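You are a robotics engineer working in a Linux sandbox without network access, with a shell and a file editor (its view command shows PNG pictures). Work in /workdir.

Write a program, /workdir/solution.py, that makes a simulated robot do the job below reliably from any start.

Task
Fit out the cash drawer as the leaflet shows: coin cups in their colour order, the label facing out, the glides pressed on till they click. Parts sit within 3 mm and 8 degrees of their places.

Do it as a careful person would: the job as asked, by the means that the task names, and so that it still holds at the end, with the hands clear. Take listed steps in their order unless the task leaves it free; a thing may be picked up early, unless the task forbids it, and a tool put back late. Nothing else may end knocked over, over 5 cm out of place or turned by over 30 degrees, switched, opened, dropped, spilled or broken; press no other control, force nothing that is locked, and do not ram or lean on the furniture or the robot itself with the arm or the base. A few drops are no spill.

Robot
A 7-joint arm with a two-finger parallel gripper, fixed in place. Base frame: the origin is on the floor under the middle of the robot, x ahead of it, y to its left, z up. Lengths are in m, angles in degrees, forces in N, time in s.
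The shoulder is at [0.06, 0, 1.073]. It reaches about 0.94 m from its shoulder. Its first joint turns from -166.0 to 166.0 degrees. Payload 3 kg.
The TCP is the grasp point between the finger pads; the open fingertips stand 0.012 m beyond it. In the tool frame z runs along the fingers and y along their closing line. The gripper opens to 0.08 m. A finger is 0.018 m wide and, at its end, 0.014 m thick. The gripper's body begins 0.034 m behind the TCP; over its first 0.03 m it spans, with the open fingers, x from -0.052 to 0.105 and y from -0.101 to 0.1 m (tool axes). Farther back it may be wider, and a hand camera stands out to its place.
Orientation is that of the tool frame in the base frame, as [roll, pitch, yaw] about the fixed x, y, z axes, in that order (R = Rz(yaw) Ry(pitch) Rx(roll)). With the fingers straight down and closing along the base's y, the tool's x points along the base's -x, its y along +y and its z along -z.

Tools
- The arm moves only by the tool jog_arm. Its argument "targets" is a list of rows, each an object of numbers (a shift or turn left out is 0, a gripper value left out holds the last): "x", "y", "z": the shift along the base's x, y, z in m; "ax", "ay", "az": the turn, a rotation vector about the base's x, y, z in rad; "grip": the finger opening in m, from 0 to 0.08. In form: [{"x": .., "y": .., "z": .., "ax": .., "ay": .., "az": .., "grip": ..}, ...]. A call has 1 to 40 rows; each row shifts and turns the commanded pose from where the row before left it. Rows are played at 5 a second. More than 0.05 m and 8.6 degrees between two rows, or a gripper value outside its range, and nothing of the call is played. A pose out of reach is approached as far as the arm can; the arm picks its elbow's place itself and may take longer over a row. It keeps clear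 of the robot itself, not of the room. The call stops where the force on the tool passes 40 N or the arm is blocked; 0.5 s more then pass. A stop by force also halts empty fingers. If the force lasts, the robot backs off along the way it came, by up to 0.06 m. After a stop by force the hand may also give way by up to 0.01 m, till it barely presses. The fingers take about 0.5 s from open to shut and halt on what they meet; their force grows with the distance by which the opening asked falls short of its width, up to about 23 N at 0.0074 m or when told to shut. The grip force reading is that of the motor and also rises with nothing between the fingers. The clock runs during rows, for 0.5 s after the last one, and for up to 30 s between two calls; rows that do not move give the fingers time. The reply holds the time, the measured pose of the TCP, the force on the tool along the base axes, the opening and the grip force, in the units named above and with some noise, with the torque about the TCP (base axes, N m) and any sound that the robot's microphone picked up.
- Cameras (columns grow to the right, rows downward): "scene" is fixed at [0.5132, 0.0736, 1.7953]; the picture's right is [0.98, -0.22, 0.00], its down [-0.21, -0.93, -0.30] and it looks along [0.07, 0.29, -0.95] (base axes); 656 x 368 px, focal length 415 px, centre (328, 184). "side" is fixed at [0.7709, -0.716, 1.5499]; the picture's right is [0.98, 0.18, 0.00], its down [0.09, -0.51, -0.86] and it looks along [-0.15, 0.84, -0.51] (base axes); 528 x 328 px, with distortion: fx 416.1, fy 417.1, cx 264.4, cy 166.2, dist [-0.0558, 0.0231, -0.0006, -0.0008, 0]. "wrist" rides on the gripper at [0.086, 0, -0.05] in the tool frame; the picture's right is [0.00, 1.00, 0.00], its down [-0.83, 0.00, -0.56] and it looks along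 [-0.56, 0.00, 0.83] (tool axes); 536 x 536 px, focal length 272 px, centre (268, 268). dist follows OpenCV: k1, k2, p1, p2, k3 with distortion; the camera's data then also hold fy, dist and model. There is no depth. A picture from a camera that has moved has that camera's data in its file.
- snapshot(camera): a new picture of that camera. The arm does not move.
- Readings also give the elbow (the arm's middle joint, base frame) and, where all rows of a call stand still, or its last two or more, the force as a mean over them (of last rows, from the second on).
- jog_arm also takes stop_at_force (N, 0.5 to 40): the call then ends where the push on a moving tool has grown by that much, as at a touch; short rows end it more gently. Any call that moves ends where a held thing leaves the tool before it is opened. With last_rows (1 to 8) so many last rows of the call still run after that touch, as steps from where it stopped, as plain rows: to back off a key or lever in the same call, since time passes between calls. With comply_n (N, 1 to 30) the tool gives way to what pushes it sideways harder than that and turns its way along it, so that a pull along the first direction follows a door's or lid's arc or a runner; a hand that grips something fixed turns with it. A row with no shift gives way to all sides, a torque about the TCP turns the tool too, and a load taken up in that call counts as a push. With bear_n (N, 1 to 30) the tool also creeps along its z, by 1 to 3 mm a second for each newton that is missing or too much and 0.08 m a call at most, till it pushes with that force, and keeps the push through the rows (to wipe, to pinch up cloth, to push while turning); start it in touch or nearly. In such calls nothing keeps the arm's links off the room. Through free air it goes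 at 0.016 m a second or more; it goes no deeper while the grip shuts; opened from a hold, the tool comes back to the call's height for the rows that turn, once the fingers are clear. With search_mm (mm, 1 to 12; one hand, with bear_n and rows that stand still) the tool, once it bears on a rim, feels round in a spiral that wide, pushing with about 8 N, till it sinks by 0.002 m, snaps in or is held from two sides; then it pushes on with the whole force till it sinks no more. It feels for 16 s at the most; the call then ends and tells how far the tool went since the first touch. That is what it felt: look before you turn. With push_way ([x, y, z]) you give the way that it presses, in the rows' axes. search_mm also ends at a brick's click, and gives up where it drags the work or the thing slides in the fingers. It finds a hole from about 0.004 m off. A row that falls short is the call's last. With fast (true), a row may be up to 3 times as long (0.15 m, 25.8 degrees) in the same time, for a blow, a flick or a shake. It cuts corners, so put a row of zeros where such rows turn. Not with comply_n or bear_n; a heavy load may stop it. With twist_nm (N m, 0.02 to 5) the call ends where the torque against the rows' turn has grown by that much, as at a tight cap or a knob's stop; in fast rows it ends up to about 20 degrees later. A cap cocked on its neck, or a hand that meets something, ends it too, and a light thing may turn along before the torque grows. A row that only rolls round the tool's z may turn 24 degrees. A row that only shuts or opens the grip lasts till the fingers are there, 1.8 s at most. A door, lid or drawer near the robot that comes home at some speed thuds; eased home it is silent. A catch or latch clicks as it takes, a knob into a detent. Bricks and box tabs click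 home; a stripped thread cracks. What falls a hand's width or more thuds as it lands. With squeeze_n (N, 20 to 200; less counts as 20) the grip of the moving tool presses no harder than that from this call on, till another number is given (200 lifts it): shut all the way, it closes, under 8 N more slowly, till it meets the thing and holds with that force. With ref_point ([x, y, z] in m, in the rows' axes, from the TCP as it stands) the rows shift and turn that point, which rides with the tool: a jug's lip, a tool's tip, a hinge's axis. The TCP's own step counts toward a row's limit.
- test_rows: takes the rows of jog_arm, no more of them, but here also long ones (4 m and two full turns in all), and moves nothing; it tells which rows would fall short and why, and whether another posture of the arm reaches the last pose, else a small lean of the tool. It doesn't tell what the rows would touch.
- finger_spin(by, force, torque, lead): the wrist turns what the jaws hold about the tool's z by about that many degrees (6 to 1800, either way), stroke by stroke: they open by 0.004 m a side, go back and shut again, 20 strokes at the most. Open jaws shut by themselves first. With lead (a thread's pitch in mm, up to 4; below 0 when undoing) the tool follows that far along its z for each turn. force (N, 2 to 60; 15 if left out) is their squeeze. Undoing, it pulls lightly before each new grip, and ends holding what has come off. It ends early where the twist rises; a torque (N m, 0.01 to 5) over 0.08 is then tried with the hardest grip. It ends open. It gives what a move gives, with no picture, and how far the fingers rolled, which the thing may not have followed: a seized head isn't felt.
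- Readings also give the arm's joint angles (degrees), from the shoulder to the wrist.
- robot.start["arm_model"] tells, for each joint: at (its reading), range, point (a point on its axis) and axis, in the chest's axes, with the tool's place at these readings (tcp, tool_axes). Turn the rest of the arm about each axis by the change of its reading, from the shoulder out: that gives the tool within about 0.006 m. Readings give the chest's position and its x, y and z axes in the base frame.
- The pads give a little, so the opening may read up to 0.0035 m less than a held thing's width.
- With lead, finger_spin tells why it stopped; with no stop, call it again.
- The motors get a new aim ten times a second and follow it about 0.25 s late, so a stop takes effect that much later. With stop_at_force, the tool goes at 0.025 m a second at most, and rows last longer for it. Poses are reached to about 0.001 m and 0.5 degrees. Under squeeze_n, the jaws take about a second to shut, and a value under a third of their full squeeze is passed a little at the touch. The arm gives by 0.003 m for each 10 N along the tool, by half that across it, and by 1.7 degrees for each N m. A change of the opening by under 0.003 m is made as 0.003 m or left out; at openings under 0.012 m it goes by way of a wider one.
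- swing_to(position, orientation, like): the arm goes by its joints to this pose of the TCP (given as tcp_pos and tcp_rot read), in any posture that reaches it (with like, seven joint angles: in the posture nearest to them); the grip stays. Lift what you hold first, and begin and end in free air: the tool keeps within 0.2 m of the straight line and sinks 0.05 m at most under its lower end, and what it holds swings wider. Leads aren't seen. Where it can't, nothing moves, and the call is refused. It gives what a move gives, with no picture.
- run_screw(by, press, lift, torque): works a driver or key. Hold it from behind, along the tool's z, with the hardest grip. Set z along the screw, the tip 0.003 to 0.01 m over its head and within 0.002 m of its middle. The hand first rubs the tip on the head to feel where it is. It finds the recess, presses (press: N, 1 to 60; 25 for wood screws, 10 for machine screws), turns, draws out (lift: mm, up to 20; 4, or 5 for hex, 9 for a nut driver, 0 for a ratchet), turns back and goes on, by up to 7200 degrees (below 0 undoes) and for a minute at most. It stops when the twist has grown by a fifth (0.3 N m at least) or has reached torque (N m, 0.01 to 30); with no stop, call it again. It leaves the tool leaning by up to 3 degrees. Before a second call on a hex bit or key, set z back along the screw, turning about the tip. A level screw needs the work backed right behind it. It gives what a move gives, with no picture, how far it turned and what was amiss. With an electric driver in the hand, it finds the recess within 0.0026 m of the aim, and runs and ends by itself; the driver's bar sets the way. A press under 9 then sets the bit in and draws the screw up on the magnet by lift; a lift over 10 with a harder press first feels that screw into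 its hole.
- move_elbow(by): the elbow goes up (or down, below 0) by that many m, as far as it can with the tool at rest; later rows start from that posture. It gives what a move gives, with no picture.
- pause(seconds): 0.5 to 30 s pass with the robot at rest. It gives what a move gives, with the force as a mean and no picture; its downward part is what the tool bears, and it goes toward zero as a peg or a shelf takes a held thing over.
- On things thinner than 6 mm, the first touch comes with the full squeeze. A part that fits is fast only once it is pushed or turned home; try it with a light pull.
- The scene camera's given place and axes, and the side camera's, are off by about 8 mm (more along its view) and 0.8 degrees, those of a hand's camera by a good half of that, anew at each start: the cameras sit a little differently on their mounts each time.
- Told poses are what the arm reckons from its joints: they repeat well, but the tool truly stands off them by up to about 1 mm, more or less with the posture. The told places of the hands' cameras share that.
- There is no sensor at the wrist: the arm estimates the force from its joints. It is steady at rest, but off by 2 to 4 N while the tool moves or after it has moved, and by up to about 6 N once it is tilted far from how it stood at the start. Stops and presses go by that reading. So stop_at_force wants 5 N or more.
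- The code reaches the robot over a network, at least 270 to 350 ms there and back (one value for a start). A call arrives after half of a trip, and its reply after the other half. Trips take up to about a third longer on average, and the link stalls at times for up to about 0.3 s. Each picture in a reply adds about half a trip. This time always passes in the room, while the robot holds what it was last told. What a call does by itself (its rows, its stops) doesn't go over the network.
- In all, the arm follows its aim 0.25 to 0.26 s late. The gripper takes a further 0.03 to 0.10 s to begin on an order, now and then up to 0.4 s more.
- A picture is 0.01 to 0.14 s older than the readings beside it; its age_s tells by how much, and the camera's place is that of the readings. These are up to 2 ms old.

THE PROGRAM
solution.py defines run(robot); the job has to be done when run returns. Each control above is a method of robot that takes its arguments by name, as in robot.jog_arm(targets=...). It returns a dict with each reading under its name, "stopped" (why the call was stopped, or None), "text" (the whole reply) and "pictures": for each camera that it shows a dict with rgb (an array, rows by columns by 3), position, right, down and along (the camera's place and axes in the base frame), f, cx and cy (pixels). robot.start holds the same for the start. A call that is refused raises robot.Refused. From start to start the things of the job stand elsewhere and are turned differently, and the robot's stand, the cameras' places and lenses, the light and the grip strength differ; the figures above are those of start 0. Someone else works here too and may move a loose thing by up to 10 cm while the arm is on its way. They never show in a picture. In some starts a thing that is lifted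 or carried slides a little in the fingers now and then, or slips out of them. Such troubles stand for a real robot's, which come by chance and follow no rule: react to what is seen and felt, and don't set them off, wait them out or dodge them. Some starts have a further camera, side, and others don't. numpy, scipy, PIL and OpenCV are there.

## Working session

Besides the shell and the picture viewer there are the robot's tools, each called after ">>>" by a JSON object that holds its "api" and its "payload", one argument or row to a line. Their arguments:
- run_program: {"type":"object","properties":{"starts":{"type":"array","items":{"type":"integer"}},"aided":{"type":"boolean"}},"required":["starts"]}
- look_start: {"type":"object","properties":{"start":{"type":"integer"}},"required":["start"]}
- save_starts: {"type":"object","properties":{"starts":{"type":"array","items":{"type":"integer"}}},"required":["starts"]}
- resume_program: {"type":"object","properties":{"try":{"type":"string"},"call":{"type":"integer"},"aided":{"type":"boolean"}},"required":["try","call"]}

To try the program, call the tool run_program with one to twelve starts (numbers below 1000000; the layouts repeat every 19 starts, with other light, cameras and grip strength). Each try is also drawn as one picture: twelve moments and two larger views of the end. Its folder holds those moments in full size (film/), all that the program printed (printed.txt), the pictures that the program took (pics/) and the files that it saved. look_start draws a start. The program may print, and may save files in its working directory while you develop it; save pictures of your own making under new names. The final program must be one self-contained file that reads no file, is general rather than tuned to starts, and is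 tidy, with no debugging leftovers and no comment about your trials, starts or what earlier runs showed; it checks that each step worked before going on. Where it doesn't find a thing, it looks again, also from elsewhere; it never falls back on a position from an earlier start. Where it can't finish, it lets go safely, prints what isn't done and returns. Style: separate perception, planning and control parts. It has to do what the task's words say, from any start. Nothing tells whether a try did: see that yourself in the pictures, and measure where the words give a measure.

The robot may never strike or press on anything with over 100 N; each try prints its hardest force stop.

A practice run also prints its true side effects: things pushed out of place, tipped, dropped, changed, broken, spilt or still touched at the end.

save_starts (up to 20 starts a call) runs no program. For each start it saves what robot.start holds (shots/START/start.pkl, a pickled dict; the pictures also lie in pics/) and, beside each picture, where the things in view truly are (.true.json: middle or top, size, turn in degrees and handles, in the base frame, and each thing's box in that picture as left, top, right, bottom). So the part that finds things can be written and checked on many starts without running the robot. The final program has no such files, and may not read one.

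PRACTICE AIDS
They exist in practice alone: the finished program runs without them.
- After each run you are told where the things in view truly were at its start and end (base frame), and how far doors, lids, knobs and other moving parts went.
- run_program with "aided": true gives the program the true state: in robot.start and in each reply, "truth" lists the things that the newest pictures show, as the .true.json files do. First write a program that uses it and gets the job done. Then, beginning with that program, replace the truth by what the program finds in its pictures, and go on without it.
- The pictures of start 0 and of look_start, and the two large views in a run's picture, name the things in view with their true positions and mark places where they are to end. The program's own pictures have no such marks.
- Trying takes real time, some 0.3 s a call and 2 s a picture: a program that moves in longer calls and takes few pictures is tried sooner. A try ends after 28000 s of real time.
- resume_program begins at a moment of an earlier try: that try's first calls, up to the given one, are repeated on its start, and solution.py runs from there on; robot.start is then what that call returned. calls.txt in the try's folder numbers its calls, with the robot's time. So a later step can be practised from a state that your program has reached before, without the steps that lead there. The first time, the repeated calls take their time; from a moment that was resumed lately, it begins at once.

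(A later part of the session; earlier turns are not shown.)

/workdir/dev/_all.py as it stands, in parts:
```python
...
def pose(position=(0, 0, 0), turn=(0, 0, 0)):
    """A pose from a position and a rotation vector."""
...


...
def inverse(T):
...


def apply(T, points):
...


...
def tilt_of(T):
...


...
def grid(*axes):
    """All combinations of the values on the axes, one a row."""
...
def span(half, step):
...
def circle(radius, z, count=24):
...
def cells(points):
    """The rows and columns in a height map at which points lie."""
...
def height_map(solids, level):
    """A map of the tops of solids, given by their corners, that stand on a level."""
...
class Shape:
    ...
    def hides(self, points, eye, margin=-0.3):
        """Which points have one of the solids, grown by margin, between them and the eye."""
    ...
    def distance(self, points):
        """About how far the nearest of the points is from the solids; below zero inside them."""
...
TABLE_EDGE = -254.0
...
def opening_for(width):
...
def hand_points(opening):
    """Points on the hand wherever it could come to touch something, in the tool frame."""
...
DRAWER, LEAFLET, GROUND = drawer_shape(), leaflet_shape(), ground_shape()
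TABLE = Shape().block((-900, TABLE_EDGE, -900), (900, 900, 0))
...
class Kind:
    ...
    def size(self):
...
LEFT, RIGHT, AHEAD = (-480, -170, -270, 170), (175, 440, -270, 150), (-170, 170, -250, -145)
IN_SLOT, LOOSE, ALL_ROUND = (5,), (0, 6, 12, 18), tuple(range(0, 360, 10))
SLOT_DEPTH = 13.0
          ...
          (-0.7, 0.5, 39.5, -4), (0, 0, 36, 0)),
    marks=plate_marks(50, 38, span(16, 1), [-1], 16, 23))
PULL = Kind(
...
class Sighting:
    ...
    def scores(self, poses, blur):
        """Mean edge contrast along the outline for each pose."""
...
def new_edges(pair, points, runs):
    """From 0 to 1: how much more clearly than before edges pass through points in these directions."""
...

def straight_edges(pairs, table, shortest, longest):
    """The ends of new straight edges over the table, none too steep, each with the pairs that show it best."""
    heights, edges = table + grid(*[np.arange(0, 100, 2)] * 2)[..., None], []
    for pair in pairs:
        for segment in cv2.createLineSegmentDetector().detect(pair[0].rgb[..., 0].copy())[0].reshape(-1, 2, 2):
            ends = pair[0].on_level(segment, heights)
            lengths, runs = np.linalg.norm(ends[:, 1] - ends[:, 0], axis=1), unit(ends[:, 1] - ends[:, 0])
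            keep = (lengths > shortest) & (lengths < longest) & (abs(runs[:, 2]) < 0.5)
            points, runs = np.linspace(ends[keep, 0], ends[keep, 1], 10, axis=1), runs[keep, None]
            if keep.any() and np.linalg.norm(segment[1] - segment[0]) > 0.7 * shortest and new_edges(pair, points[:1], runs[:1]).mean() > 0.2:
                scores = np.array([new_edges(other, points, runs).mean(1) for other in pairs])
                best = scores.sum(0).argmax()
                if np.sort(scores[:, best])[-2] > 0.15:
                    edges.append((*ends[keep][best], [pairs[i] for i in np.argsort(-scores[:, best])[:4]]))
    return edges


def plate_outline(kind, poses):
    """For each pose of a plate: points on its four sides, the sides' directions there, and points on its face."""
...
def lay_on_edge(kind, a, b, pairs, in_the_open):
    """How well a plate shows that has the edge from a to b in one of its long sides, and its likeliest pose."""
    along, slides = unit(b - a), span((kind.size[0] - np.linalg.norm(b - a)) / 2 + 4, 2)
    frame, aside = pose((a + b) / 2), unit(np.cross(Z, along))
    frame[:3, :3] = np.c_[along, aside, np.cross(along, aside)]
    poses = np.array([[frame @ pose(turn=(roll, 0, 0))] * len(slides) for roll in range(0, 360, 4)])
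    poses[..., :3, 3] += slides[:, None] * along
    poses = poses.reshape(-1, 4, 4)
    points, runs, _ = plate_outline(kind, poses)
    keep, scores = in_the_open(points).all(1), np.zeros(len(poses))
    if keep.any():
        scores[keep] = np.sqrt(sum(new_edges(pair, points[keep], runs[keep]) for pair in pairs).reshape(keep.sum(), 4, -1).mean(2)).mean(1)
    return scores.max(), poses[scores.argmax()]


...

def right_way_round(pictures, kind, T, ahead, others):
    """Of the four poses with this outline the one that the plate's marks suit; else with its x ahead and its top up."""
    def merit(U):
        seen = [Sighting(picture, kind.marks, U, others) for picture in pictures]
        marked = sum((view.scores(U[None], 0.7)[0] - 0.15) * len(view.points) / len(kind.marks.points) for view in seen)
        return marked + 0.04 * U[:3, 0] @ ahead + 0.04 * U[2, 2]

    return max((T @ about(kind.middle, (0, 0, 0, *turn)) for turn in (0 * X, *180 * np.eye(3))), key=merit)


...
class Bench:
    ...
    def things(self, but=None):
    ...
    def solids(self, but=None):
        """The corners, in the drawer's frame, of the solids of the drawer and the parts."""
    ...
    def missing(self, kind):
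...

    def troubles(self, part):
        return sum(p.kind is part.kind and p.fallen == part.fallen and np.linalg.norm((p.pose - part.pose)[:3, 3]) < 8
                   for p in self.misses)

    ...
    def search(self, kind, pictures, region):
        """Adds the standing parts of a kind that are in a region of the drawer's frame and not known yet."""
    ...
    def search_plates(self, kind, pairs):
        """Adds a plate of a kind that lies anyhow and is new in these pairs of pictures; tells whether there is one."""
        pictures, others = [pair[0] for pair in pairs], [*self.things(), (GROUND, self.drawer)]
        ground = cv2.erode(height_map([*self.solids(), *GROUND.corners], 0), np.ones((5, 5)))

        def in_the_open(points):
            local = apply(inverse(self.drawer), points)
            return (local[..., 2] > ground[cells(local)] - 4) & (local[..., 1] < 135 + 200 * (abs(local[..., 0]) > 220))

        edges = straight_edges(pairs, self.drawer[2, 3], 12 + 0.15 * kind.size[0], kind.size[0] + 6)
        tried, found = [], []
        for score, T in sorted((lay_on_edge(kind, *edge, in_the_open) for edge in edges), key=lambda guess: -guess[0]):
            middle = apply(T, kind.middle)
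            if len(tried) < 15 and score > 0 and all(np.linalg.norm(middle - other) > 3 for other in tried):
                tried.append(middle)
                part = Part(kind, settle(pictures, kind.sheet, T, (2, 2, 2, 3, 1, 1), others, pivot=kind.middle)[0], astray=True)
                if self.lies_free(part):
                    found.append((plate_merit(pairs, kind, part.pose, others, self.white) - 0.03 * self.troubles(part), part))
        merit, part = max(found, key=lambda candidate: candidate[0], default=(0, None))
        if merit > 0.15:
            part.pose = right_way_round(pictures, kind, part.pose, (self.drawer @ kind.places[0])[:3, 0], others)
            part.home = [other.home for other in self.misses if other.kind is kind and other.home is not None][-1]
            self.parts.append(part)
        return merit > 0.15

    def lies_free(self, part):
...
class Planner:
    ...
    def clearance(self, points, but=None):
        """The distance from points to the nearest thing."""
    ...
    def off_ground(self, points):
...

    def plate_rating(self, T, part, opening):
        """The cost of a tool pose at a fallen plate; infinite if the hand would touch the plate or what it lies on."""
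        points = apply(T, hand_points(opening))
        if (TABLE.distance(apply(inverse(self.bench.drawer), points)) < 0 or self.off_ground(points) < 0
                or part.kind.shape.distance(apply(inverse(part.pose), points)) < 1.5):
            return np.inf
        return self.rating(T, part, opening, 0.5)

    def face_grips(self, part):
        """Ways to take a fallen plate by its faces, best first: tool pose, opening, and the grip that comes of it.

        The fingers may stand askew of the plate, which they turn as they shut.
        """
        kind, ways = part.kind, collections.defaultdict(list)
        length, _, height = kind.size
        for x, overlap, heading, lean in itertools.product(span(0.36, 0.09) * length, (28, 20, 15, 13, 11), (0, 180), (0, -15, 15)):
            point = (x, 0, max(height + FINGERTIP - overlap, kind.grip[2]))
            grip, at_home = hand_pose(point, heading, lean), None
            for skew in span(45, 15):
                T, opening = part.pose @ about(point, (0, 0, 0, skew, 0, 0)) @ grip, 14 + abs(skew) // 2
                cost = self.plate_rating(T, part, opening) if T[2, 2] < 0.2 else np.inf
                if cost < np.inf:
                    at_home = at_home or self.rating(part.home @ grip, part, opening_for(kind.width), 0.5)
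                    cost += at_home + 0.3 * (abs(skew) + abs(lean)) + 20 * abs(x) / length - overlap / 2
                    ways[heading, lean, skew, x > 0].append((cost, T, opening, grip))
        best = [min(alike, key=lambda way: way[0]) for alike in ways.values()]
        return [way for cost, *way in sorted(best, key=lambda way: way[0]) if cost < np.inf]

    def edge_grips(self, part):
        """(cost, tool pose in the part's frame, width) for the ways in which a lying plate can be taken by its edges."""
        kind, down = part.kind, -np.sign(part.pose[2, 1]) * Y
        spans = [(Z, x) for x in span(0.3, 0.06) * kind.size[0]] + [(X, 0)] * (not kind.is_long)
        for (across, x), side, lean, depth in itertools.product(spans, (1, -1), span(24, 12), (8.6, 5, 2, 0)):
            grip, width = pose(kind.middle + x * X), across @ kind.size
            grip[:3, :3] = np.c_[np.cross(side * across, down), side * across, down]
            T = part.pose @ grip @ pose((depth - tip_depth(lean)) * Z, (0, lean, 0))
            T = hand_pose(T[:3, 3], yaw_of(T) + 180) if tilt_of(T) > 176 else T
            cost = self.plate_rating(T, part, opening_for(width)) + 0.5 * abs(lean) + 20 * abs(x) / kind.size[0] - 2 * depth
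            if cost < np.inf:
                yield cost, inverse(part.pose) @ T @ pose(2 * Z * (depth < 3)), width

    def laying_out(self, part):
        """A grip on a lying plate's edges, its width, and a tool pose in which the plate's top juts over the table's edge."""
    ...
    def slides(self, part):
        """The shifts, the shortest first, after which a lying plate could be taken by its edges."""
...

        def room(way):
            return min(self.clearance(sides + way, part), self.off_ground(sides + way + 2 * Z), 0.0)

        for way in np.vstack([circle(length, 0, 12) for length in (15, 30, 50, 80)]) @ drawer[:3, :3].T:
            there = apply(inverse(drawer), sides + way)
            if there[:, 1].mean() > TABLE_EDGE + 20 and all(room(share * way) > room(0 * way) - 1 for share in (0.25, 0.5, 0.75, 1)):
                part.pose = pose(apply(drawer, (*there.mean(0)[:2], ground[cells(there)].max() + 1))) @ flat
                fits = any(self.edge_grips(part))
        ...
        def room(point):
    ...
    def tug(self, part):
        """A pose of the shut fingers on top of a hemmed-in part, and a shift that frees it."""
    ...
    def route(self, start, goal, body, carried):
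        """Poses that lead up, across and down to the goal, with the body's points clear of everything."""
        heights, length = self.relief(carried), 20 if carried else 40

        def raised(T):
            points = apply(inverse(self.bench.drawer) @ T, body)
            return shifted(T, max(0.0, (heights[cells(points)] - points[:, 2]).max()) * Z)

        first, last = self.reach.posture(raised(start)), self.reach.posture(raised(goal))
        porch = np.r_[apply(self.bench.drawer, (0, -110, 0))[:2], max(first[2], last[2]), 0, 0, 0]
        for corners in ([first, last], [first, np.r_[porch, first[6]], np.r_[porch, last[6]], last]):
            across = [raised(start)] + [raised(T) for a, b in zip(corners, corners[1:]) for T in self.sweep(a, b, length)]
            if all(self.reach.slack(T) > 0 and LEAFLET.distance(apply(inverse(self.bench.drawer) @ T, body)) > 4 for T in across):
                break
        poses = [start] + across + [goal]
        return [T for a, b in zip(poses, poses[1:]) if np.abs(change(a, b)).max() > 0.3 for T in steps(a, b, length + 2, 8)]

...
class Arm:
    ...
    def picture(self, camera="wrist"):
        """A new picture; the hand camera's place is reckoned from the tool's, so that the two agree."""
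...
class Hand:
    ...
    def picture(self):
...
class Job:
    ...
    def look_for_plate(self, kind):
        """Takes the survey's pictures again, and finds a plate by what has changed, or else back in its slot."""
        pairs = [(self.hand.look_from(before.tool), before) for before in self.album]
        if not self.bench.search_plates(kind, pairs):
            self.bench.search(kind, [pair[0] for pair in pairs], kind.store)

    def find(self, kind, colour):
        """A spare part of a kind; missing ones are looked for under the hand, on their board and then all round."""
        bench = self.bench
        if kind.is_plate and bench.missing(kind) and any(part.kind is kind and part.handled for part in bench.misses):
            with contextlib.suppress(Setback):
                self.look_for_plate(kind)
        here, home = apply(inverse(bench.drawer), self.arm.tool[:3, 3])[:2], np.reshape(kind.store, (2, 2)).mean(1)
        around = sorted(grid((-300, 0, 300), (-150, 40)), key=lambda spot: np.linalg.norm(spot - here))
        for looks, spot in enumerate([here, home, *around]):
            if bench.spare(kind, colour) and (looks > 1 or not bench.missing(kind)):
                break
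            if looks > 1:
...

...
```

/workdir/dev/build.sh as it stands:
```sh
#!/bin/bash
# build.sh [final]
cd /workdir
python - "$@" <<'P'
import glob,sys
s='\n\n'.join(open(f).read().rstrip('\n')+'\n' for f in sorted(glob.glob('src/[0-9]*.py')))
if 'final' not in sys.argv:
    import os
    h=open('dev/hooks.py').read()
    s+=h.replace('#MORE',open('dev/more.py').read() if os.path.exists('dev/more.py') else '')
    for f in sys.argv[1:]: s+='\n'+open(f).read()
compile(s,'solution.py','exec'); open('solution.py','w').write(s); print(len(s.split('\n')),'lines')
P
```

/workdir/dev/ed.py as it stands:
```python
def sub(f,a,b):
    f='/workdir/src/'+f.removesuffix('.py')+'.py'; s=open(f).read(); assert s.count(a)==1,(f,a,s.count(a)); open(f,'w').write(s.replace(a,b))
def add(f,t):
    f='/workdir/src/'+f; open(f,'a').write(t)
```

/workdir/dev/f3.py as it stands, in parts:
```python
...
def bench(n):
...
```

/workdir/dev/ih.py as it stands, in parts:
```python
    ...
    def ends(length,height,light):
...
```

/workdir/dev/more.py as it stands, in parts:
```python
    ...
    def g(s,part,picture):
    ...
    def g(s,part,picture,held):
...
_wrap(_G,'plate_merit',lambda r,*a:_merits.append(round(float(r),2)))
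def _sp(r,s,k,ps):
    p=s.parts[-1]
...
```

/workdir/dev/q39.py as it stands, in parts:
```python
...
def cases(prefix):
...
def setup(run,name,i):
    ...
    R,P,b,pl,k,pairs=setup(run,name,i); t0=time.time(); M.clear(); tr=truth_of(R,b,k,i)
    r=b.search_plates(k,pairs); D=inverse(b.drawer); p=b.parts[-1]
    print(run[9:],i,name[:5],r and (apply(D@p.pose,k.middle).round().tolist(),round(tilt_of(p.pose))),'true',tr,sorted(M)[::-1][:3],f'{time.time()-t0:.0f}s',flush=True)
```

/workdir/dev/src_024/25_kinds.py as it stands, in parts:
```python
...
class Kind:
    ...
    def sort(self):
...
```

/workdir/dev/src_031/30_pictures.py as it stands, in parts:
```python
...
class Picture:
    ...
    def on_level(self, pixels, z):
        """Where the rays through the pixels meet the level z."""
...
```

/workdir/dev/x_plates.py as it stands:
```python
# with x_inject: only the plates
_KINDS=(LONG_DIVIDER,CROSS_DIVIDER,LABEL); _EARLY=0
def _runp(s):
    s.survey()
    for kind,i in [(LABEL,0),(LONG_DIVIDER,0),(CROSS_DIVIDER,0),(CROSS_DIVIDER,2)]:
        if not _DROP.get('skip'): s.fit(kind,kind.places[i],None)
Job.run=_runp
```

```bash
cd /workdir/dev && cat > e1.py <<'EOF'
from ed import *
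sub('48_plates','''                scores = np.array([new_edges(other, points, runs).mean(1) for other in pairs])
                best = scores.sum(0).argmax()
                if np.sort(scores[:, best])[-2] > 0.15:
                    edges.append((*ends[keep][best], [pairs[i] for i in np.argsort(-scores[:, best])[:4]]))
''','''                scores, ends = np.array([new_edges(other, points, runs).mean(1) for other in pairs]), ends[keep]
                first = scores.sum(0).argmax()
                second = (scores.sum(0) * (abs(ends - ends[first])[..., 2].mean(1) > 10)).argmax()
                edges += [(*ends[i], [pairs[j] for j in np.argsort(-scores[:, i])[:4]])
                          for i in (first, second) if np.sort(scores[:, i])[-2] > 0.15]
''')
sub('48_plates','''def right_way_round(pictures, kind, T, ahead, others):
    """Of the four poses with this outline the one that the plate's marks suit; else with its x ahead and its top up."""''',
'''def right_way_round(pictures, kind, T, before, others):
    """Of the four poses with this outline the one that the plate's marks suit, else the one most like an earlier pose."""''')
sub('48_plates','marked + 0.04 * U[:3, 0] @ ahead + 0.04 * U[2, 2]','marked + 0.04 * (U[:3, 0] @ before[:3, 0] + U[:3, 2] @ before[:3, 2])')
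sub('25_kinds','span(16, 1), [-1], 16, 23)','span(16, 1), [-1], 15.5, 22.5)')
sub('50_bench','''        if merit > 0.15:
            part.pose = right_way_round(pictures, kind, part.pose, (self.drawer @ kind.places[0])[:3, 0], others)
            part.home = [other.home for other in self.misses if other.kind is kind and other.home is not None][-1]
            self.parts.append(part)
        return merit > 0.15
''','''        if merit > 0.26:
            lost = self.lost(kind)[-1]
            part.pose, part.home = right_way_round(pictures, kind, part.pose, lost.pose, others), lost.home
            self.parts.append(part)
''')
sub('50_bench','''new in these pairs of pictures; tells whether there is one."""''','''new in these pairs of pictures."""''')
sub('50_bench','''    def troubles(self, part):''','''    def lost(self, kind):
        """The parts of a kind that were lost sight of after they had been handled."""
        return [part for part in self.misses if part.kind is kind and part.handled]

    def troubles(self, part):''')
sub('80_job','''finds a plate by what has changed, or else back in its slot."""''','''finds a plate by what has changed, or else standing in a guide or slot."""''')
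sub('80_job','''        if not self.bench.search_plates(kind, pairs):
            self.bench.search(kind, [pair[0] for pair in pairs], kind.store)
''','''        self.bench.search_plates(kind, pairs)
        for region in (kind.store, TRAY):
            if self.bench.missing(kind):
                self.bench.search(kind, [pair[0] for pair in pairs], region)
''')
sub('80_job','any(part.kind is kind and part.handled for part in bench.misses)','bench.lost(kind)')
sub('25_kinds','''IN_SLOT, LOOSE,''','''TRAY = (-80, 80, -55, 10)
IN_SLOT, LOOSE,''')
sub('60_planning','''    def plate_rating(self, T, part, opening):
        """The cost of a tool pose at a fallen plate; infinite if the hand would touch the plate or what it lies on."""
        points = apply(T, hand_points(opening))
        if (TABLE.distance(apply(inverse(self.bench.drawer), points)) < 0 or self.off_ground(points) < 0
                or part.kind.shape.distance(apply(inverse(part.pose), points)) < 1.5):
''','''    def plate_rating(self, T, part, opening, width):
        """The cost of a tool pose at a fallen plate; infinite if the hand would touch it too soon, or what it lies on."""
        apart, shut = apply(T, hand_points(opening)), apply(T, hand_points(width))
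        if (TABLE.distance(apply(inverse(self.bench.drawer), np.vstack([apart, shut]))) < 0 or self.off_ground(apart) < 0
                or self.off_ground(shut) < 0 or part.kind.shape.distance(apply(inverse(part.pose), apart)) < 1.5):
''')
sub('60_planning','self.plate_rating(T, part, opening) if','self.plate_rating(T, part, opening, kind.width) if')
sub('60_planning','''            cost = self.plate_rating(T, part, opening_for(width)) + 0.5 * abs(lean) + 20 * abs(x) / kind.size[0] - 2 * depth
''','''            cost = self.plate_rating(T, part, opening_for(width), width)
            cost += 0.5 * abs(lean) + 20 * abs(x) / kind.size[0] - 2 * depth
''')
sub('60_planning','''        def room(way):
            return min(self.clearance(sides + way, part), self.off_ground(sides + way + 2 * Z), 0.0)

        for way in np.vstack([circle(length, 0, 12) for length in (15, 30, 50, 80)]) @ drawer[:3, :3].T:
            there = apply(inverse(drawer), sides + way)
            if there[:, 1].mean() > TABLE_EDGE + 20 and all(room(share * way) > room(0 * way) - 1 for share in (0.25, 0.5, 0.75, 1)):
''','''        def passes(way):
            there = apply(inverse(drawer), sides + way)
            return (ground[cells(there)].max() < there[:, 2].max() + 1 and there[:, 1].mean() > TABLE_EDGE + 20
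                    and self.clearance(sides + way, part) > min(self.clearance(sides, part), 0) - 1)

        for way in np.vstack([circle(length, 0, 12) for length in (15, 30, 45, 60, 80)]) @ drawer[:3, :3].T:
            if all(passes(share * way) for share in (0.25, 0.5, 0.75, 1)):
                there = apply(inverse(drawer), sides + way)
''')
sub('60_planning','''        for corners in ([first, last], [first, np.r_[porch, first[6]], np.r_[porch, last[6]], last]):
''','''        leaving, nearing = ([end * (1, 1, 1, 0, 0, 0, 1)] * int(np.linalg.norm(end[3:6]) > 55) for end in (first, last))
        for detour in ([], [np.r_[porch, first[6]], np.r_[porch, last[6]]]):
            corners = [first, *leaving, *detour, *nearing, last]
''')
EOF
python e1.py; sed -i 's/^def _sp(r,s,k,ps):/def _sp(r,s,k,ps):\n    r=s.parts[-1].astray and s.parts[-1].kind is k and not s.parts[-1].handled/' more.py
sed -i 's/r=b.search_plates(k,pairs); D=inverse(b.drawer); p=b.parts\[-1\]/b.misses[0].handled=True; b.search_plates(k,pairs); D=inverse(b.drawer); p=b.parts[-1]; r=p.astray\n    if not r:\n        for reg in (k.store,TRAY):\n            if b.missing(k): b.search(k,[q[0] for q in pairs],reg); p=b.parts[-1]; r=not b.missing(k) and "standing"/; s/r and (apply/r and (r,apply/' q39.py
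cd ..; dev/build.sh; cd dev; time python q39.py 034 78:50 78:67 78:95 79:129 79:138 77:15 78:15 79:15 79:24
```

```text
2410 lines
77 15 label ('standing', [-103.0, -167.0, 19.0], 0) true [([-104.0, -167.0, 19.0], 0)] [0.1, 0.09, 0.07] 9s
78 15 label ('standing', [-110.0, -195.0, 24.0], 0) true [([-110.0, -195.0, 25.0], 1)] [0.07, 0.04, 0.02] 8s
78 50 cross False true [([-176.0, -49.0, 13.0], 111)] [0.16, 0.13, 0.09] 45s
78 67 cross False true [([-176.0, -49.0, 13.0], 111)] [0.15, 0.1, 0.08] 47s
78 95 cross ('standing', [-295.0, -56.0, 27.0], 0) true [([-176.0, -49.0, 13.0], 111)] [0.13, 0.11, 0.07] 42s
79 15 label (True, [-115.0, -155.0, 1.0], 91) true [([-115.0, -154.0, 1.0], 90)] [0.55, 0.39, 0.22] 7s
79 24 label (True, [-100.0, -153.0, 2.0], 91) true [([-100.0, -154.0, 1.0], 90)] [0.55, 0.5, 0.25] 6s
79 129 cross ('standing', [-72.0, 4.0, 27.0], 0) true [([-72.0, -0.0, 28.0], 0)] [0.17, 0.16, 0.1] 37s
79 138 cross ('standing', [-72.0, -3.0, 27.0], 0) true [([-72.0, -0.0, 28.0], 0)] [0.24, 0.16, 0.13] 34s
real	3m58.816s
user	4m25.722s
sys	0m7.664s
```

```bash
cd /workdir/dev && cat > q40.py <<'EOF'
from q39 import *
np.set_printoptions(precision=2,suppress=True)
run,i,T0='034_start78',50,pose((-176,-49,13))@pose(turn=(0,21,0))@pose(turn=(0,0,90))@pose(turn=(90,0,0))@pose((0,0,-22))
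R,P,b,pl,k,pairs=setup(run,'cross divider',i); D=inverse(b.drawer); T=b.drawer@T0
ground = cv2.erode(height_map([*b.solids(), *GROUND.corners], 0), np.ones((5, 5)))
def op(points):
    local = apply(D, points)
    return (local[..., 2] > ground[cells(local)] - 4) & (local[..., 1] < 135 + 200 * (abs(local[..., 0]) > 220))
print('open',op(plate_outline(k,T[None])[0]).mean())
E=straight_edges(pairs,b.drawer[2,3],12+.15*198,204); print(len(E))
L=sorted(((*lay_on_edge(k,*e,op),e) for e in E),key=lambda g:-g[0])
for n,(s,U,e) in enumerate(L):
    m=apply(D@U,k.middle)
    if abs(m[0]+176)<30 or n<5: print(n,round(s,2),m.round(),round(tilt_of(U)),apply(D,e[0]).round(),apply(D,e[1]).round())
for e in E:
    a,c=apply(D,e[0]),apply(D,e[1])
    if abs(a[0]+176)<30 and abs(a[1]-c[1])>100: print(a.round(),c.round())
EOF
python q40.py
```

```text
open 0.8055555555555556
185
0 1.28 [-28. -42.  26.] 172 [ 68. -45.  48.] [  3. -45.  48.]
1 1.25 [-27. -42.  27.] 172 [ 69. -45.  46.] [  2. -45.  48.]
2 1.24 [-28. -44.  26.] 172 [-69. -47.  48.] [ -3. -47.  48.]
3 1.24 [-28. -43.  28.] 168 [-69. -47.  48.] [ -5. -47.  50.]
4 1.23 [-27. -42.  26.] 172 [  5. -46.  48.] [ 68. -46.  48.]
60 0.9 [-189.  -48.   16.] 96 [-210.  -27.   18.] [-211. -149.   18.]
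71 0.86 [-193.  -49.   36.] 128 [-175. -146.   48.] [-176.   17.   50.]
84 0.8 [-189.  -52.   21.] 80 [-211.   44.   18.] [-210. -155.   16.]
85 0.8 [-181.  -50.   28.] 72 [-154. -148.    2.] [-157. -107.   10.]
86 0.8 [-197.  -75.   45.] 128 [-181. -159.   58.] [-179.    6.   60.]
89 0.78 [-169.  -82.   37.] 152 [-179.   10.   56.] [-180. -161.   56.]
91 0.77 [-196.  -62.   42.] 57 [-218.   25.   44.] [-210. -155.   14.]
95 0.75 [-161. -134.   59.] 22 [-133. -134.   44.] [ -62. -119.   64.]
96 0.75 [-151.  -56.   35.] 115 [-188. -105.   28.] [-200. -143.   16.]
103 0.72 [-194.  -66.   31.] 132 [-177.  -64.   46.] [-175. -168.   48.]
104 0.72 [-194.  -77.   39.] 120 [-170. -167.   54.] [-175.  -67.   50.]
106 0.69 [-151.  -44.   78.] 36 [-166.  -94.   58.] [-168. -138.   56.]
112 0.68 [-189.  -55.   19.] 84 [-209.   42.   20.] [-214. -156.   14.]
113 0.68 [-185.  -81.   34.] 40 [-199.  -97.   18.] [-196. -143.   20.]
118 0.65 [-179.  -51.   49.] 48 [-209. -146.   22.] [-195.  -46.   34.]
119 0.65 [-150. -137.   84.] 48 [-235. -143.   78.] [-177. -150.   72.]
122 0.63 [-187.  -70.   59.] 127 [-163. -132.   44.] [-168.  -95.   62.]
128 0.62 [-176.  -50.   51.] 48 [-202. -150.   28.] [-198. -104.   32.]
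129 0.62 [-189.  -72.   44.] 37 [-206. -100.   22.] [-215. -157.   14.]
135 0.59 [-148. -186.   46.] 41 [-145. -154.   16.] [-159. -116.    0.]
140 0.58 [-185. -182.   35.] 32 [-135. -193.   16.] [ -91. -193.   16.]
156 0.51 [-195. -185.   35.] 32 [ -91. -196.   16.] [-135. -196.   16.]
157 0.51 [-166.  -90.   67.] 45 [-218. -156.   14.] [-189. -102.   40.]
160 0.48 [-175. -198.   40.] 20 [-133. -192.   18.] [ -85. -193.   16.]
162 0.48 [-166. -169.   37.] 56 [ -87. -198.   14.] [-131. -192.   20.]
169 0.0 [-181. -184.   15.] 21 [-142. -189.    6.] [ -79. -199.   30.]
172 0.0 [-169.  -65.   69.] 28 [-194. -100.   22.] [-217. -131.    2.]
176 0.0 [-157.  -64.   31.] 4 [-155. -146.    4.] [-160.   41.   16.]
177 0.0 [-171. -179.   65.] 22 [-138. -186.   28.] [ -86. -199.    6.]
180 0.0 [-162. -165.   69.] 29 [-129. -187.   22.] [ -96. -209.    0.]
182 0.0 [-185. -210.   12.] 18 [-145. -202.    2.] [ -83. -189.   22.]
[-179.   10.   56.] [-180. -161.   56.]
[-181. -159.   58.] [-179.    6.   60.]
[-177.  -64.   46.] [-175. -168.   48.]
[-175. -146.   48.] [-176.   17.   50.]
[-155. -146.    4.] [-160.   41.   16.]
```

```bash
cd /workdir/dev && grep -n "def shows" -A14 ../src/30_pictures.py && cat > e1.py <<'EOF'
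from ed import *
sub('48_plates','''def straight_edges(pairs, table, shortest, longest):
    """The ends of new straight edges over the table, none too steep, each with the pairs that show it best."""
    heights, edges = table + grid(*[np.arange(0, 100, 2)] * 2)[..., None], []
    for pair in pairs:
        for segment in cv2.createLineSegmentDetector().detect(pair[0].rgb[..., 0].copy())[0].reshape(-1, 2, 2):
''','''def strange_segments(picture, table, known):
    """The straight lines of a picture that do not run on known things."""
    segments = cv2.createLineSegmentDetector().detect(picture.rgb[..., 0].copy())[0].reshape(-1, 2, 2)
    behind = picture.on_level(np.array([(3, 1), (2, 2), (1, 3)]) @ segments / 4, table).reshape(-1, 3)
    covered = np.any([shape.hides(apply(inverse(T), behind), apply(inverse(T), picture.eye), 2.5) for shape, T in known], axis=0)
    return segments[~covered.reshape(-1, 3).all(1)]


def straight_edges(pairs, table, known, shortest, longest):
    """The ends of new straight edges over the table, none too steep, each with the pairs that show it best."""
    heights, edges = table + grid(*[np.arange(0, 100, 2)] * 2)[..., None], []
    for pair in pairs:
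        for segment in strange_segments(pair[0], table, known):
''')
sub('48_plates','in_the_open(points).all(1), np','in_the_open(points).mean(1) > 0.74, np')
sub('50_bench','straight_edges(pairs, self.drawer[2, 3], 12','straight_edges(pairs, self.drawer[2, 3], self.things()[1:], 12')
EOF
python e1.py; cd ..; dev/build.sh; cd dev; time python q39.py 034 78:50 78:67 77:27 77:40 77:53 78:27 79:97 79:129 76:15 76:81 79:15
```

```text
60:    def shows(self, points, others=()):
61-        """Which points lie in the picture with neither the hand nor the other things before them."""
62-        shown = self.inside(self.project(points))
63-        for shape, T in itertools.chain(self.blockers, others):
64-            back = inverse(T)
65-            shown[shown] = ~shape.hides(apply(back, points[shown]), apply(back, self.eye), shape.margin)
66-        return shown
67-
68-    def colours(self, points):
69-        """The colours at points of the base frame."""
70-        px = self.project(points).astype(np.float32).reshape(-1, points.shape[-2], 2)
71-        return cv2.remap(self.rgb, px, None, cv2.INTER_LINEAR).reshape(points.shape).astype(np.float32)
72-
73-    def gradients(self, blur):
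74-        """Products of the colour gradients (xx, xy, yy), and the gradient of brightness."""
2418 lines
76 15 label (True, [-103.0, -242.0, 2.0], 90) true [([-103.0, -241.0, 1.0], 90)] [0.7, 0.53, 0.34] 7s
76 81 long  (True, [-192.0, -63.0, 54.0], 86) true [([-191.0, -62.0, 53.0], 88)] [0.44, 0.44, 0.29] 12s
77 27 long  (True, [-7.0, -48.0, 51.0], 10) true [([-9.0, -48.0, 52.0], 10)] [0.32, 0.31, 0.28] 19s
77 40 cross (True, [-115.0, -8.0, 53.0], 50) true [([-115.0, -10.0, 54.0], 51)] [0.38, 0.33, 0.28] 16s
77 53 cross (True, [3.0, -8.0, 38.0], 88) true [([2.0, -8.0, 38.0], 89)] [0.39, 0.39, 0.31] 15s
78 27 long  (True, [-59.0, -23.0, 37.0], 90) true [([-60.0, -23.0, 37.0], 87)] [0.49, 0.49, 0.49] 18s
78 50 cross (True, [-176.0, -47.0, 12.0], 112) true [([-176.0, -49.0, 13.0], 111)] [0.42, 0.34, 0.15] 13s
78 67 cross (True, [-176.0, -47.0, 12.0], 112) true [([-176.0, -49.0, 13.0], 111)] [0.44, 0.43, 0.41] 16s
79 15 label (True, [-115.0, -155.0, 1.0], 91) true [([-115.0, -154.0, 1.0], 90)] [0.55, 0.39, 0.26] 7s
79 97 long  (True, [-29.0, -66.0, 39.0], 80) true [([-28.0, -66.0, 38.0], 82)] [0.44, 0.43, 0.43] 20s
79 129 cross ('standing', [-72.0, 4.0, 27.0], 0) true [([-72.0, -0.0, 28.0], 0)] [0.17, 0.17, 0.16] 30s
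real	2m55.873s
user	3m6.256s
sys	0m1.919s
```

```bash
cd /workdir/dev && cat > q41.py <<'EOF'
from q39 import *
def plan(pl,p):
    D=inverse(pl.bench.drawer); t0=time.time(); T=p.pose
    F=pl.face_grips(p); s=f'faces {len(F)}'
    if F: s+=f' op {F[0][1]} at {F[0][2][:3,3].round()} tilt {180-tilt_of(F[0][0]):.0f}'
    else:
        try: g,w,U=pl.laying_out(p); s+=f' EDGE w {w} at {g[:3,3].round()} tilt {180-tilt_of(T@g):.0f} to {apply(D,U[:3,3]).round()}'
        except NoRoom:
            try: U,w=pl.tug(p); s+=f' TUG {apply(D,U[:3,3]).round()} {(w@D[:3,:3].T).round()} slides {len(list(pl.slides(p)))}'
            except Setback as e: s+=f' {e}'
    return s+f' {time.time()-t0:.0f}s'
for run,name,i in cases(sys.argv[1]):
    if f'{run[9:]}:{i}' not in sys.argv[2:]: continue
    R,P,b,pl,k,pairs=setup(run,name,i); b.misses[0].handled=True; b.search_plates(k,pairs); p=b.parts[-1]
    print(run,i,plan(pl,p),flush=True)
    if k.is_long:
        b.parts=[q for q in b.parts if q is p or not (q.kind.is_long and not q.fitted)]; print('  alone',plan(pl,p))
EOF
python q41.py 034 78:50 76:15 79:15 79:33
```

```text
034_start76 15 faces 2 op 21 at [-18.   0.  39.] tilt 76 0s
034_start78 50 faces 0 TUG [-176.  -47.   33.] [-26. -15.   0.] slides 8 25s
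  alone faces 0 TUG [-176.  -47.   33.] [-30.   0.   0.] slides 14 20s
034_start79 15 faces 0 TUG [-115. -155.   15.] [15.  0.  0.] slides 10 5s
034_start79 33 faces 0 EDGE w 38.0 at [-0. -9. 19.] tilt 13 to [ 305. -252.   11.] 1s
```

```bash
cd /workdir && sed -i 's/>330/>420/' dev/x_inject.py && dev/build.sh dev/x_inject.py dev/x_plates.py && python -m py_compile solution.py
```

```text
2458 lines
```

>>> {"api": "run_program", "payload": {
  "starts": [80,81,82,83],
  "aided": true
}}

```text
start 80: the program ran to its end; ended at 2042 s after 908 calls; force stops 0; side effects: none; picture: runs/035_start80/film.png
truly, at the start (base frame, m): long divider middle [0.2, 0.585, 0.767], turned 45.0 degrees; cross divider middle [0.284, 0.499, 0.767], turned 45.0 degrees; cross divider middle [0.255, 0.527, 0.767], turned 45.0 degrees; cross divider middle [0.227, 0.555, 0.767], turned 45.0 degrees; yellow coin cup middle [0.621, 0.213, 0.775], turned -35.0 degrees; note weight middle [0.597, 0.041, 0.77], turned 40.0 degrees; red coin cup middle [0.523, 0.101, 0.775], turned -45.0 degrees; note weight middle [0.643, 0.1, 0.77], turned 49.0 degrees; green coin cup middle [0.677, 0.256, 0.775], turned -45.0 degrees; note weight middle [0.704, 0.131, 0.77], turned 67.0 degrees; blue coin cup middle [0.56, 0.167, 0.775], turned 130.0 degrees; note weight middle [0.748, 0.186, 0.77], turned 45.0 degrees; drawer lock middle [0.41, 0.17, 0.767], turned -45.0 degrees; drawer pull middle [0.331, 0.245, 0.759], turned -45.0 degrees; cash label middle [0.257, 0.327, 0.764], turned -45.0 degrees; drawer glide middle [0.183, 0.627, 0.764], turned 98.0 degrees
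truly, at the end (base frame, m): long divider middle [0.439, 0.354, 0.768], turned -45.0 degrees; cross divider middle [0.327, 0.487, 0.747], turned 45.0 degrees; cross divider middle [0.421, 0.439, 0.768], turned 45.0 degrees; cross divider middle [0.524, 0.337, 0.768], turned 45.0 degrees; yellow coin cup middle [0.621, 0.213, 0.775], turned -35.0 degrees; note weight middle [0.597, 0.041, 0.77], turned 40.0 degrees; red coin cup middle [0.523, 0.101, 0.775], turned -45.0 degrees; note weight middle [0.643, 0.1, 0.77], turned 49.0 degrees; green coin cup middle [0.677, 0.256, 0.775], turned -45.0 degrees; note weight middle [0.704, 0.131, 0.77], turned 67.0 degrees; blue coin cup middle [0.56, 0.167, 0.775], turned 130.0 degrees; note weight middle [0.748, 0.186, 0.77], turned 45.0 degrees; drawer lock middle [0.41, 0.17, 0.767], turned -45.0 degrees; drawer pull middle [0.331, 0.245, 0.759], turned -45.0 degrees; cash label middle [0.32, 0.365, 0.778], turned -45.0 degrees; drawer glide middle [0.183, 0.627, 0.764], turned 98.0 degrees
Not fitted: 1 cross divider, 4 note weights, 4 coin cups, 1 lock, 1 pull, 4 glides.

start 81: the program ran to its end; ended at 787 s after 417 calls; force stops 0; side effects: none; picture: runs/035_start81/film.png
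truly, at the start (base frame, m): long divider middle [0.2, 0.514, 0.767], turned 45.0 degrees; cross divider middle [0.284, 0.428, 0.767], turned 45.0 degrees; cross divider middle [0.255, 0.456, 0.767], turned 45.0 degrees; cross divider middle [0.227, 0.484, 0.767], turned 45.0 degrees; yellow coin cup middle [0.625, 0.14, 0.775], turned -44.0 degrees; note weight middle [0.591, -0.06, 0.77], turned -30.0 degrees; red coin cup middle [0.532, 0.008, 0.775], turned 121.0 degrees; note weight middle [0.639, 0.011, 0.77], turned 35.0 degrees; green coin cup middle [0.677, 0.185, 0.775], turned -45.0 degrees; note weight middle [0.695, 0.063, 0.77], turned 52.0 degrees; blue coin cup middle [0.562, 0.075, 0.775], turned -49.0 degrees; note weight middle [0.743, 0.115, 0.77], turned 41.0 degrees; drawer lock middle [0.41, 0.099, 0.767], turned -45.0 degrees; drawer pull middle [0.331, 0.174, 0.759], turned -45.0 degrees; cash label middle [0.257, 0.257, 0.764], turned -45.0 degrees; drawer glide middle [0.139, 0.519, 0.764], turned -22.0 degrees
truly, at the end (base frame, m): long divider middle [0.201, 0.515, 0.767], turned 45.0 degrees; cross divider middle [0.284, 0.428, 0.767], turned 45.0 degrees; cross divider middle [0.255, 0.456, 0.767], turned 45.0 degrees; cross divider middle [0.227, 0.484, 0.767], turned 45.0 degrees; yellow coin cup middle [0.625, 0.14, 0.775], turned -44.0 degrees; note weight middle [0.591, -0.06, 0.77], turned -30.0 degrees; red coin cup middle [0.532, 0.008, 0.775], turned 121.0 degrees; note weight middle [0.639, 0.011, 0.77], turned 35.0 degrees; green coin cup middle [0.677, 0.185, 0.775], turned -45.0 degrees; note weight middle [0.695, 0.063, 0.77], turned 52.0 degrees; blue coin cup middle [0.562, 0.075, 0.775], turned -49.0 degrees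; note weight middle [0.743, 0.115, 0.77], turned 41.0 degrees; drawer lock middle [0.41, 0.099, 0.767], turned -45.0 degrees; drawer pull middle [0.331, 0.174, 0.759], turned -45.0 degrees; cash label middle [0.32, 0.295, 0.778], turned -45.0 degrees; drawer glide middle [0.139, 0.519, 0.764], turned -22.0 degrees
LOST long divider no long divider was found
Not fitted: 3 cross dividers, 4 note weights, 4 coin cups, 1 lock, 1 pull, 4 glides.

start 82: the program ran to its end; ended at 1039 s after 496 calls; force stops 0; side effects: none; picture: runs/035_start82/film.png
truly, at the start (base frame, m): long divider middle [0.306, 0.691, 0.767], turned 45.0 degrees; cross divider middle [0.39, 0.605, 0.767], turned 45.0 degrees; cross divider middle [0.361, 0.633, 0.767], turned 45.0 degrees; cross divider middle [0.333, 0.661, 0.767], turned 45.0 degrees; yellow coin cup middle [0.736, 0.321, 0.775], turned -43.0 degrees; note weight middle [0.701, 0.141, 0.77], turned 51.0 degrees; red coin cup middle [0.629, 0.207, 0.775], turned -45.0 degrees; note weight middle [0.742, 0.184, 0.77], turned 42.0 degrees; green coin cup middle [0.783, 0.362, 0.775], turned -45.0 degrees; note weight middle [0.799, 0.249, 0.77], turned 42.0 degrees; blue coin cup middle [0.678, 0.254, 0.775], turned -45.0 degrees; note weight middle [0.843, 0.285, 0.77], turned 60.0 degrees; drawer lock middle [0.516, 0.276, 0.767], turned -45.0 degrees; drawer pull middle [0.437, 0.351, 0.759], turned -45.0 degrees; cash label middle [0.363, 0.433, 0.764], turned -45.0 degrees; drawer glide middle [0.273, 0.71, 0.764], turned -123.0 degrees
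truly, at the end (base frame, m): long divider middle [0.545, 0.461, 0.768], turned -45.0 degrees; cross divider middle [0.63, 0.443, 0.768], turned 45.0 degrees; cross divider middle [0.528, 0.545, 0.768], turned 45.0 degrees; cross divider middle [0.332, 0.661, 0.767], turned 45.0 degrees; yellow coin cup middle [0.736, 0.321, 0.775], turned -43.0 degrees; note weight middle [0.701, 0.141, 0.77], turned 51.0 degrees; red coin cup middle [0.629, 0.207, 0.775], turned -45.0 degrees; note weight middle [0.742, 0.184, 0.77], turned 42.0 degrees; green coin cup middle [0.783, 0.362, 0.775], turned -45.0 degrees; note weight middle [0.799, 0.249, 0.77], turned 42.0 degrees; blue coin cup middle [0.678, 0.254, 0.775], turned -45.0 degrees; note weight middle [0.843, 0.285, 0.77], turned 60.0 degrees; drawer lock middle [0.516, 0.276, 0.767], turned -45.0 degrees; drawer pull middle [0.437, 0.351, 0.759], turned -45.0 degrees; cash label middle [0.426, 0.471, 0.778], turned -45.0 degrees; drawer glide middle [0.273, 0.71, 0.764], turned -123.0 degrees
Not fitted: 1 cross divider, 4 note weights, 4 coin cups, 1 lock, 1 pull, 4 glides.

start 83: the program ran to its end; ended at 626 s after 287 calls; force stops 3, the hardest at 92 N; side effects: none; picture: runs/035_start83/film.png
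truly, at the start (base frame, m): long divider middle [0.235, 0.549, 0.767], turned 45.0 degrees; cross divider middle [0.319, 0.463, 0.767], turned 45.0 degrees; cross divider middle [0.291, 0.491, 0.767], turned 45.0 degrees; cross divider middle [0.262, 0.52, 0.767], turned 45.0 degrees; yellow coin cup middle [0.645, 0.182, 0.775], turned 55.0 degrees; note weight middle [0.626, -0.003, 0.77], turned 43.0 degrees; red coin cup middle [0.568, 0.072, 0.775], turned -42.0 degrees; note weight middle [0.67, 0.041, 0.77], turned -140.0 degrees; green coin cup middle [0.713, 0.221, 0.775], turned -45.0 degrees; note weight middle [0.708, 0.122, 0.77], turned 56.0 degrees; blue coin cup middle [0.61, 0.117, 0.775], turned -45.0 degrees; note weight middle [0.783, 0.15, 0.77], turned 45.0 degrees; drawer lock middle [0.446, 0.135, 0.767], turned -45.0 degrees; drawer pull middle [0.366, 0.21, 0.759], turned -45.0 degrees; cash label middle [0.292, 0.292, 0.764], turned -45.0 degrees; drawer glide middle [0.166, 0.527, 0.764], turned 26.0 degrees
truly, at the end (base frame, m): long divider middle [0.249, 0.536, 0.766], turned 45.0 degrees; cross divider middle [0.319, 0.463, 0.767], turned 45.0 degrees; cross divider middle [0.291, 0.491, 0.767], turned 45.0 degrees; cross divider middle [0.263, 0.519, 0.767], turned 45.0 degrees; yellow coin cup middle [0.645, 0.182, 0.775], turned 55.0 degrees; note weight middle [0.626, -0.003, 0.77], turned 43.0 degrees; red coin cup middle [0.568, 0.072, 0.775], turned -42.0 degrees; note weight middle [0.67, 0.041, 0.77], turned -140.0 degrees; green coin cup middle [0.713, 0.221, 0.775], turned -45.0 degrees; note weight middle [0.708, 0.122, 0.77], turned 56.0 degrees; blue coin cup middle [0.61, 0.117, 0.775], turned -45.0 degrees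; note weight middle [0.783, 0.15, 0.77], turned 45.0 degrees; drawer lock middle [0.446, 0.135, 0.767], turned -45.0 degrees; drawer pull middle [0.366, 0.21, 0.759], turned -45.0 degrees; cash label middle [0.355, 0.33, 0.778], turned -45.0 degrees; drawer glide middle [0.166, 0.527, 0.764], turned 26.0 degrees
LOST long divider no long divider was found
Not fitted: 3 cross dividers, 4 note weights, 4 coin cups, 1 lock, 1 pull, 4 glides.
```

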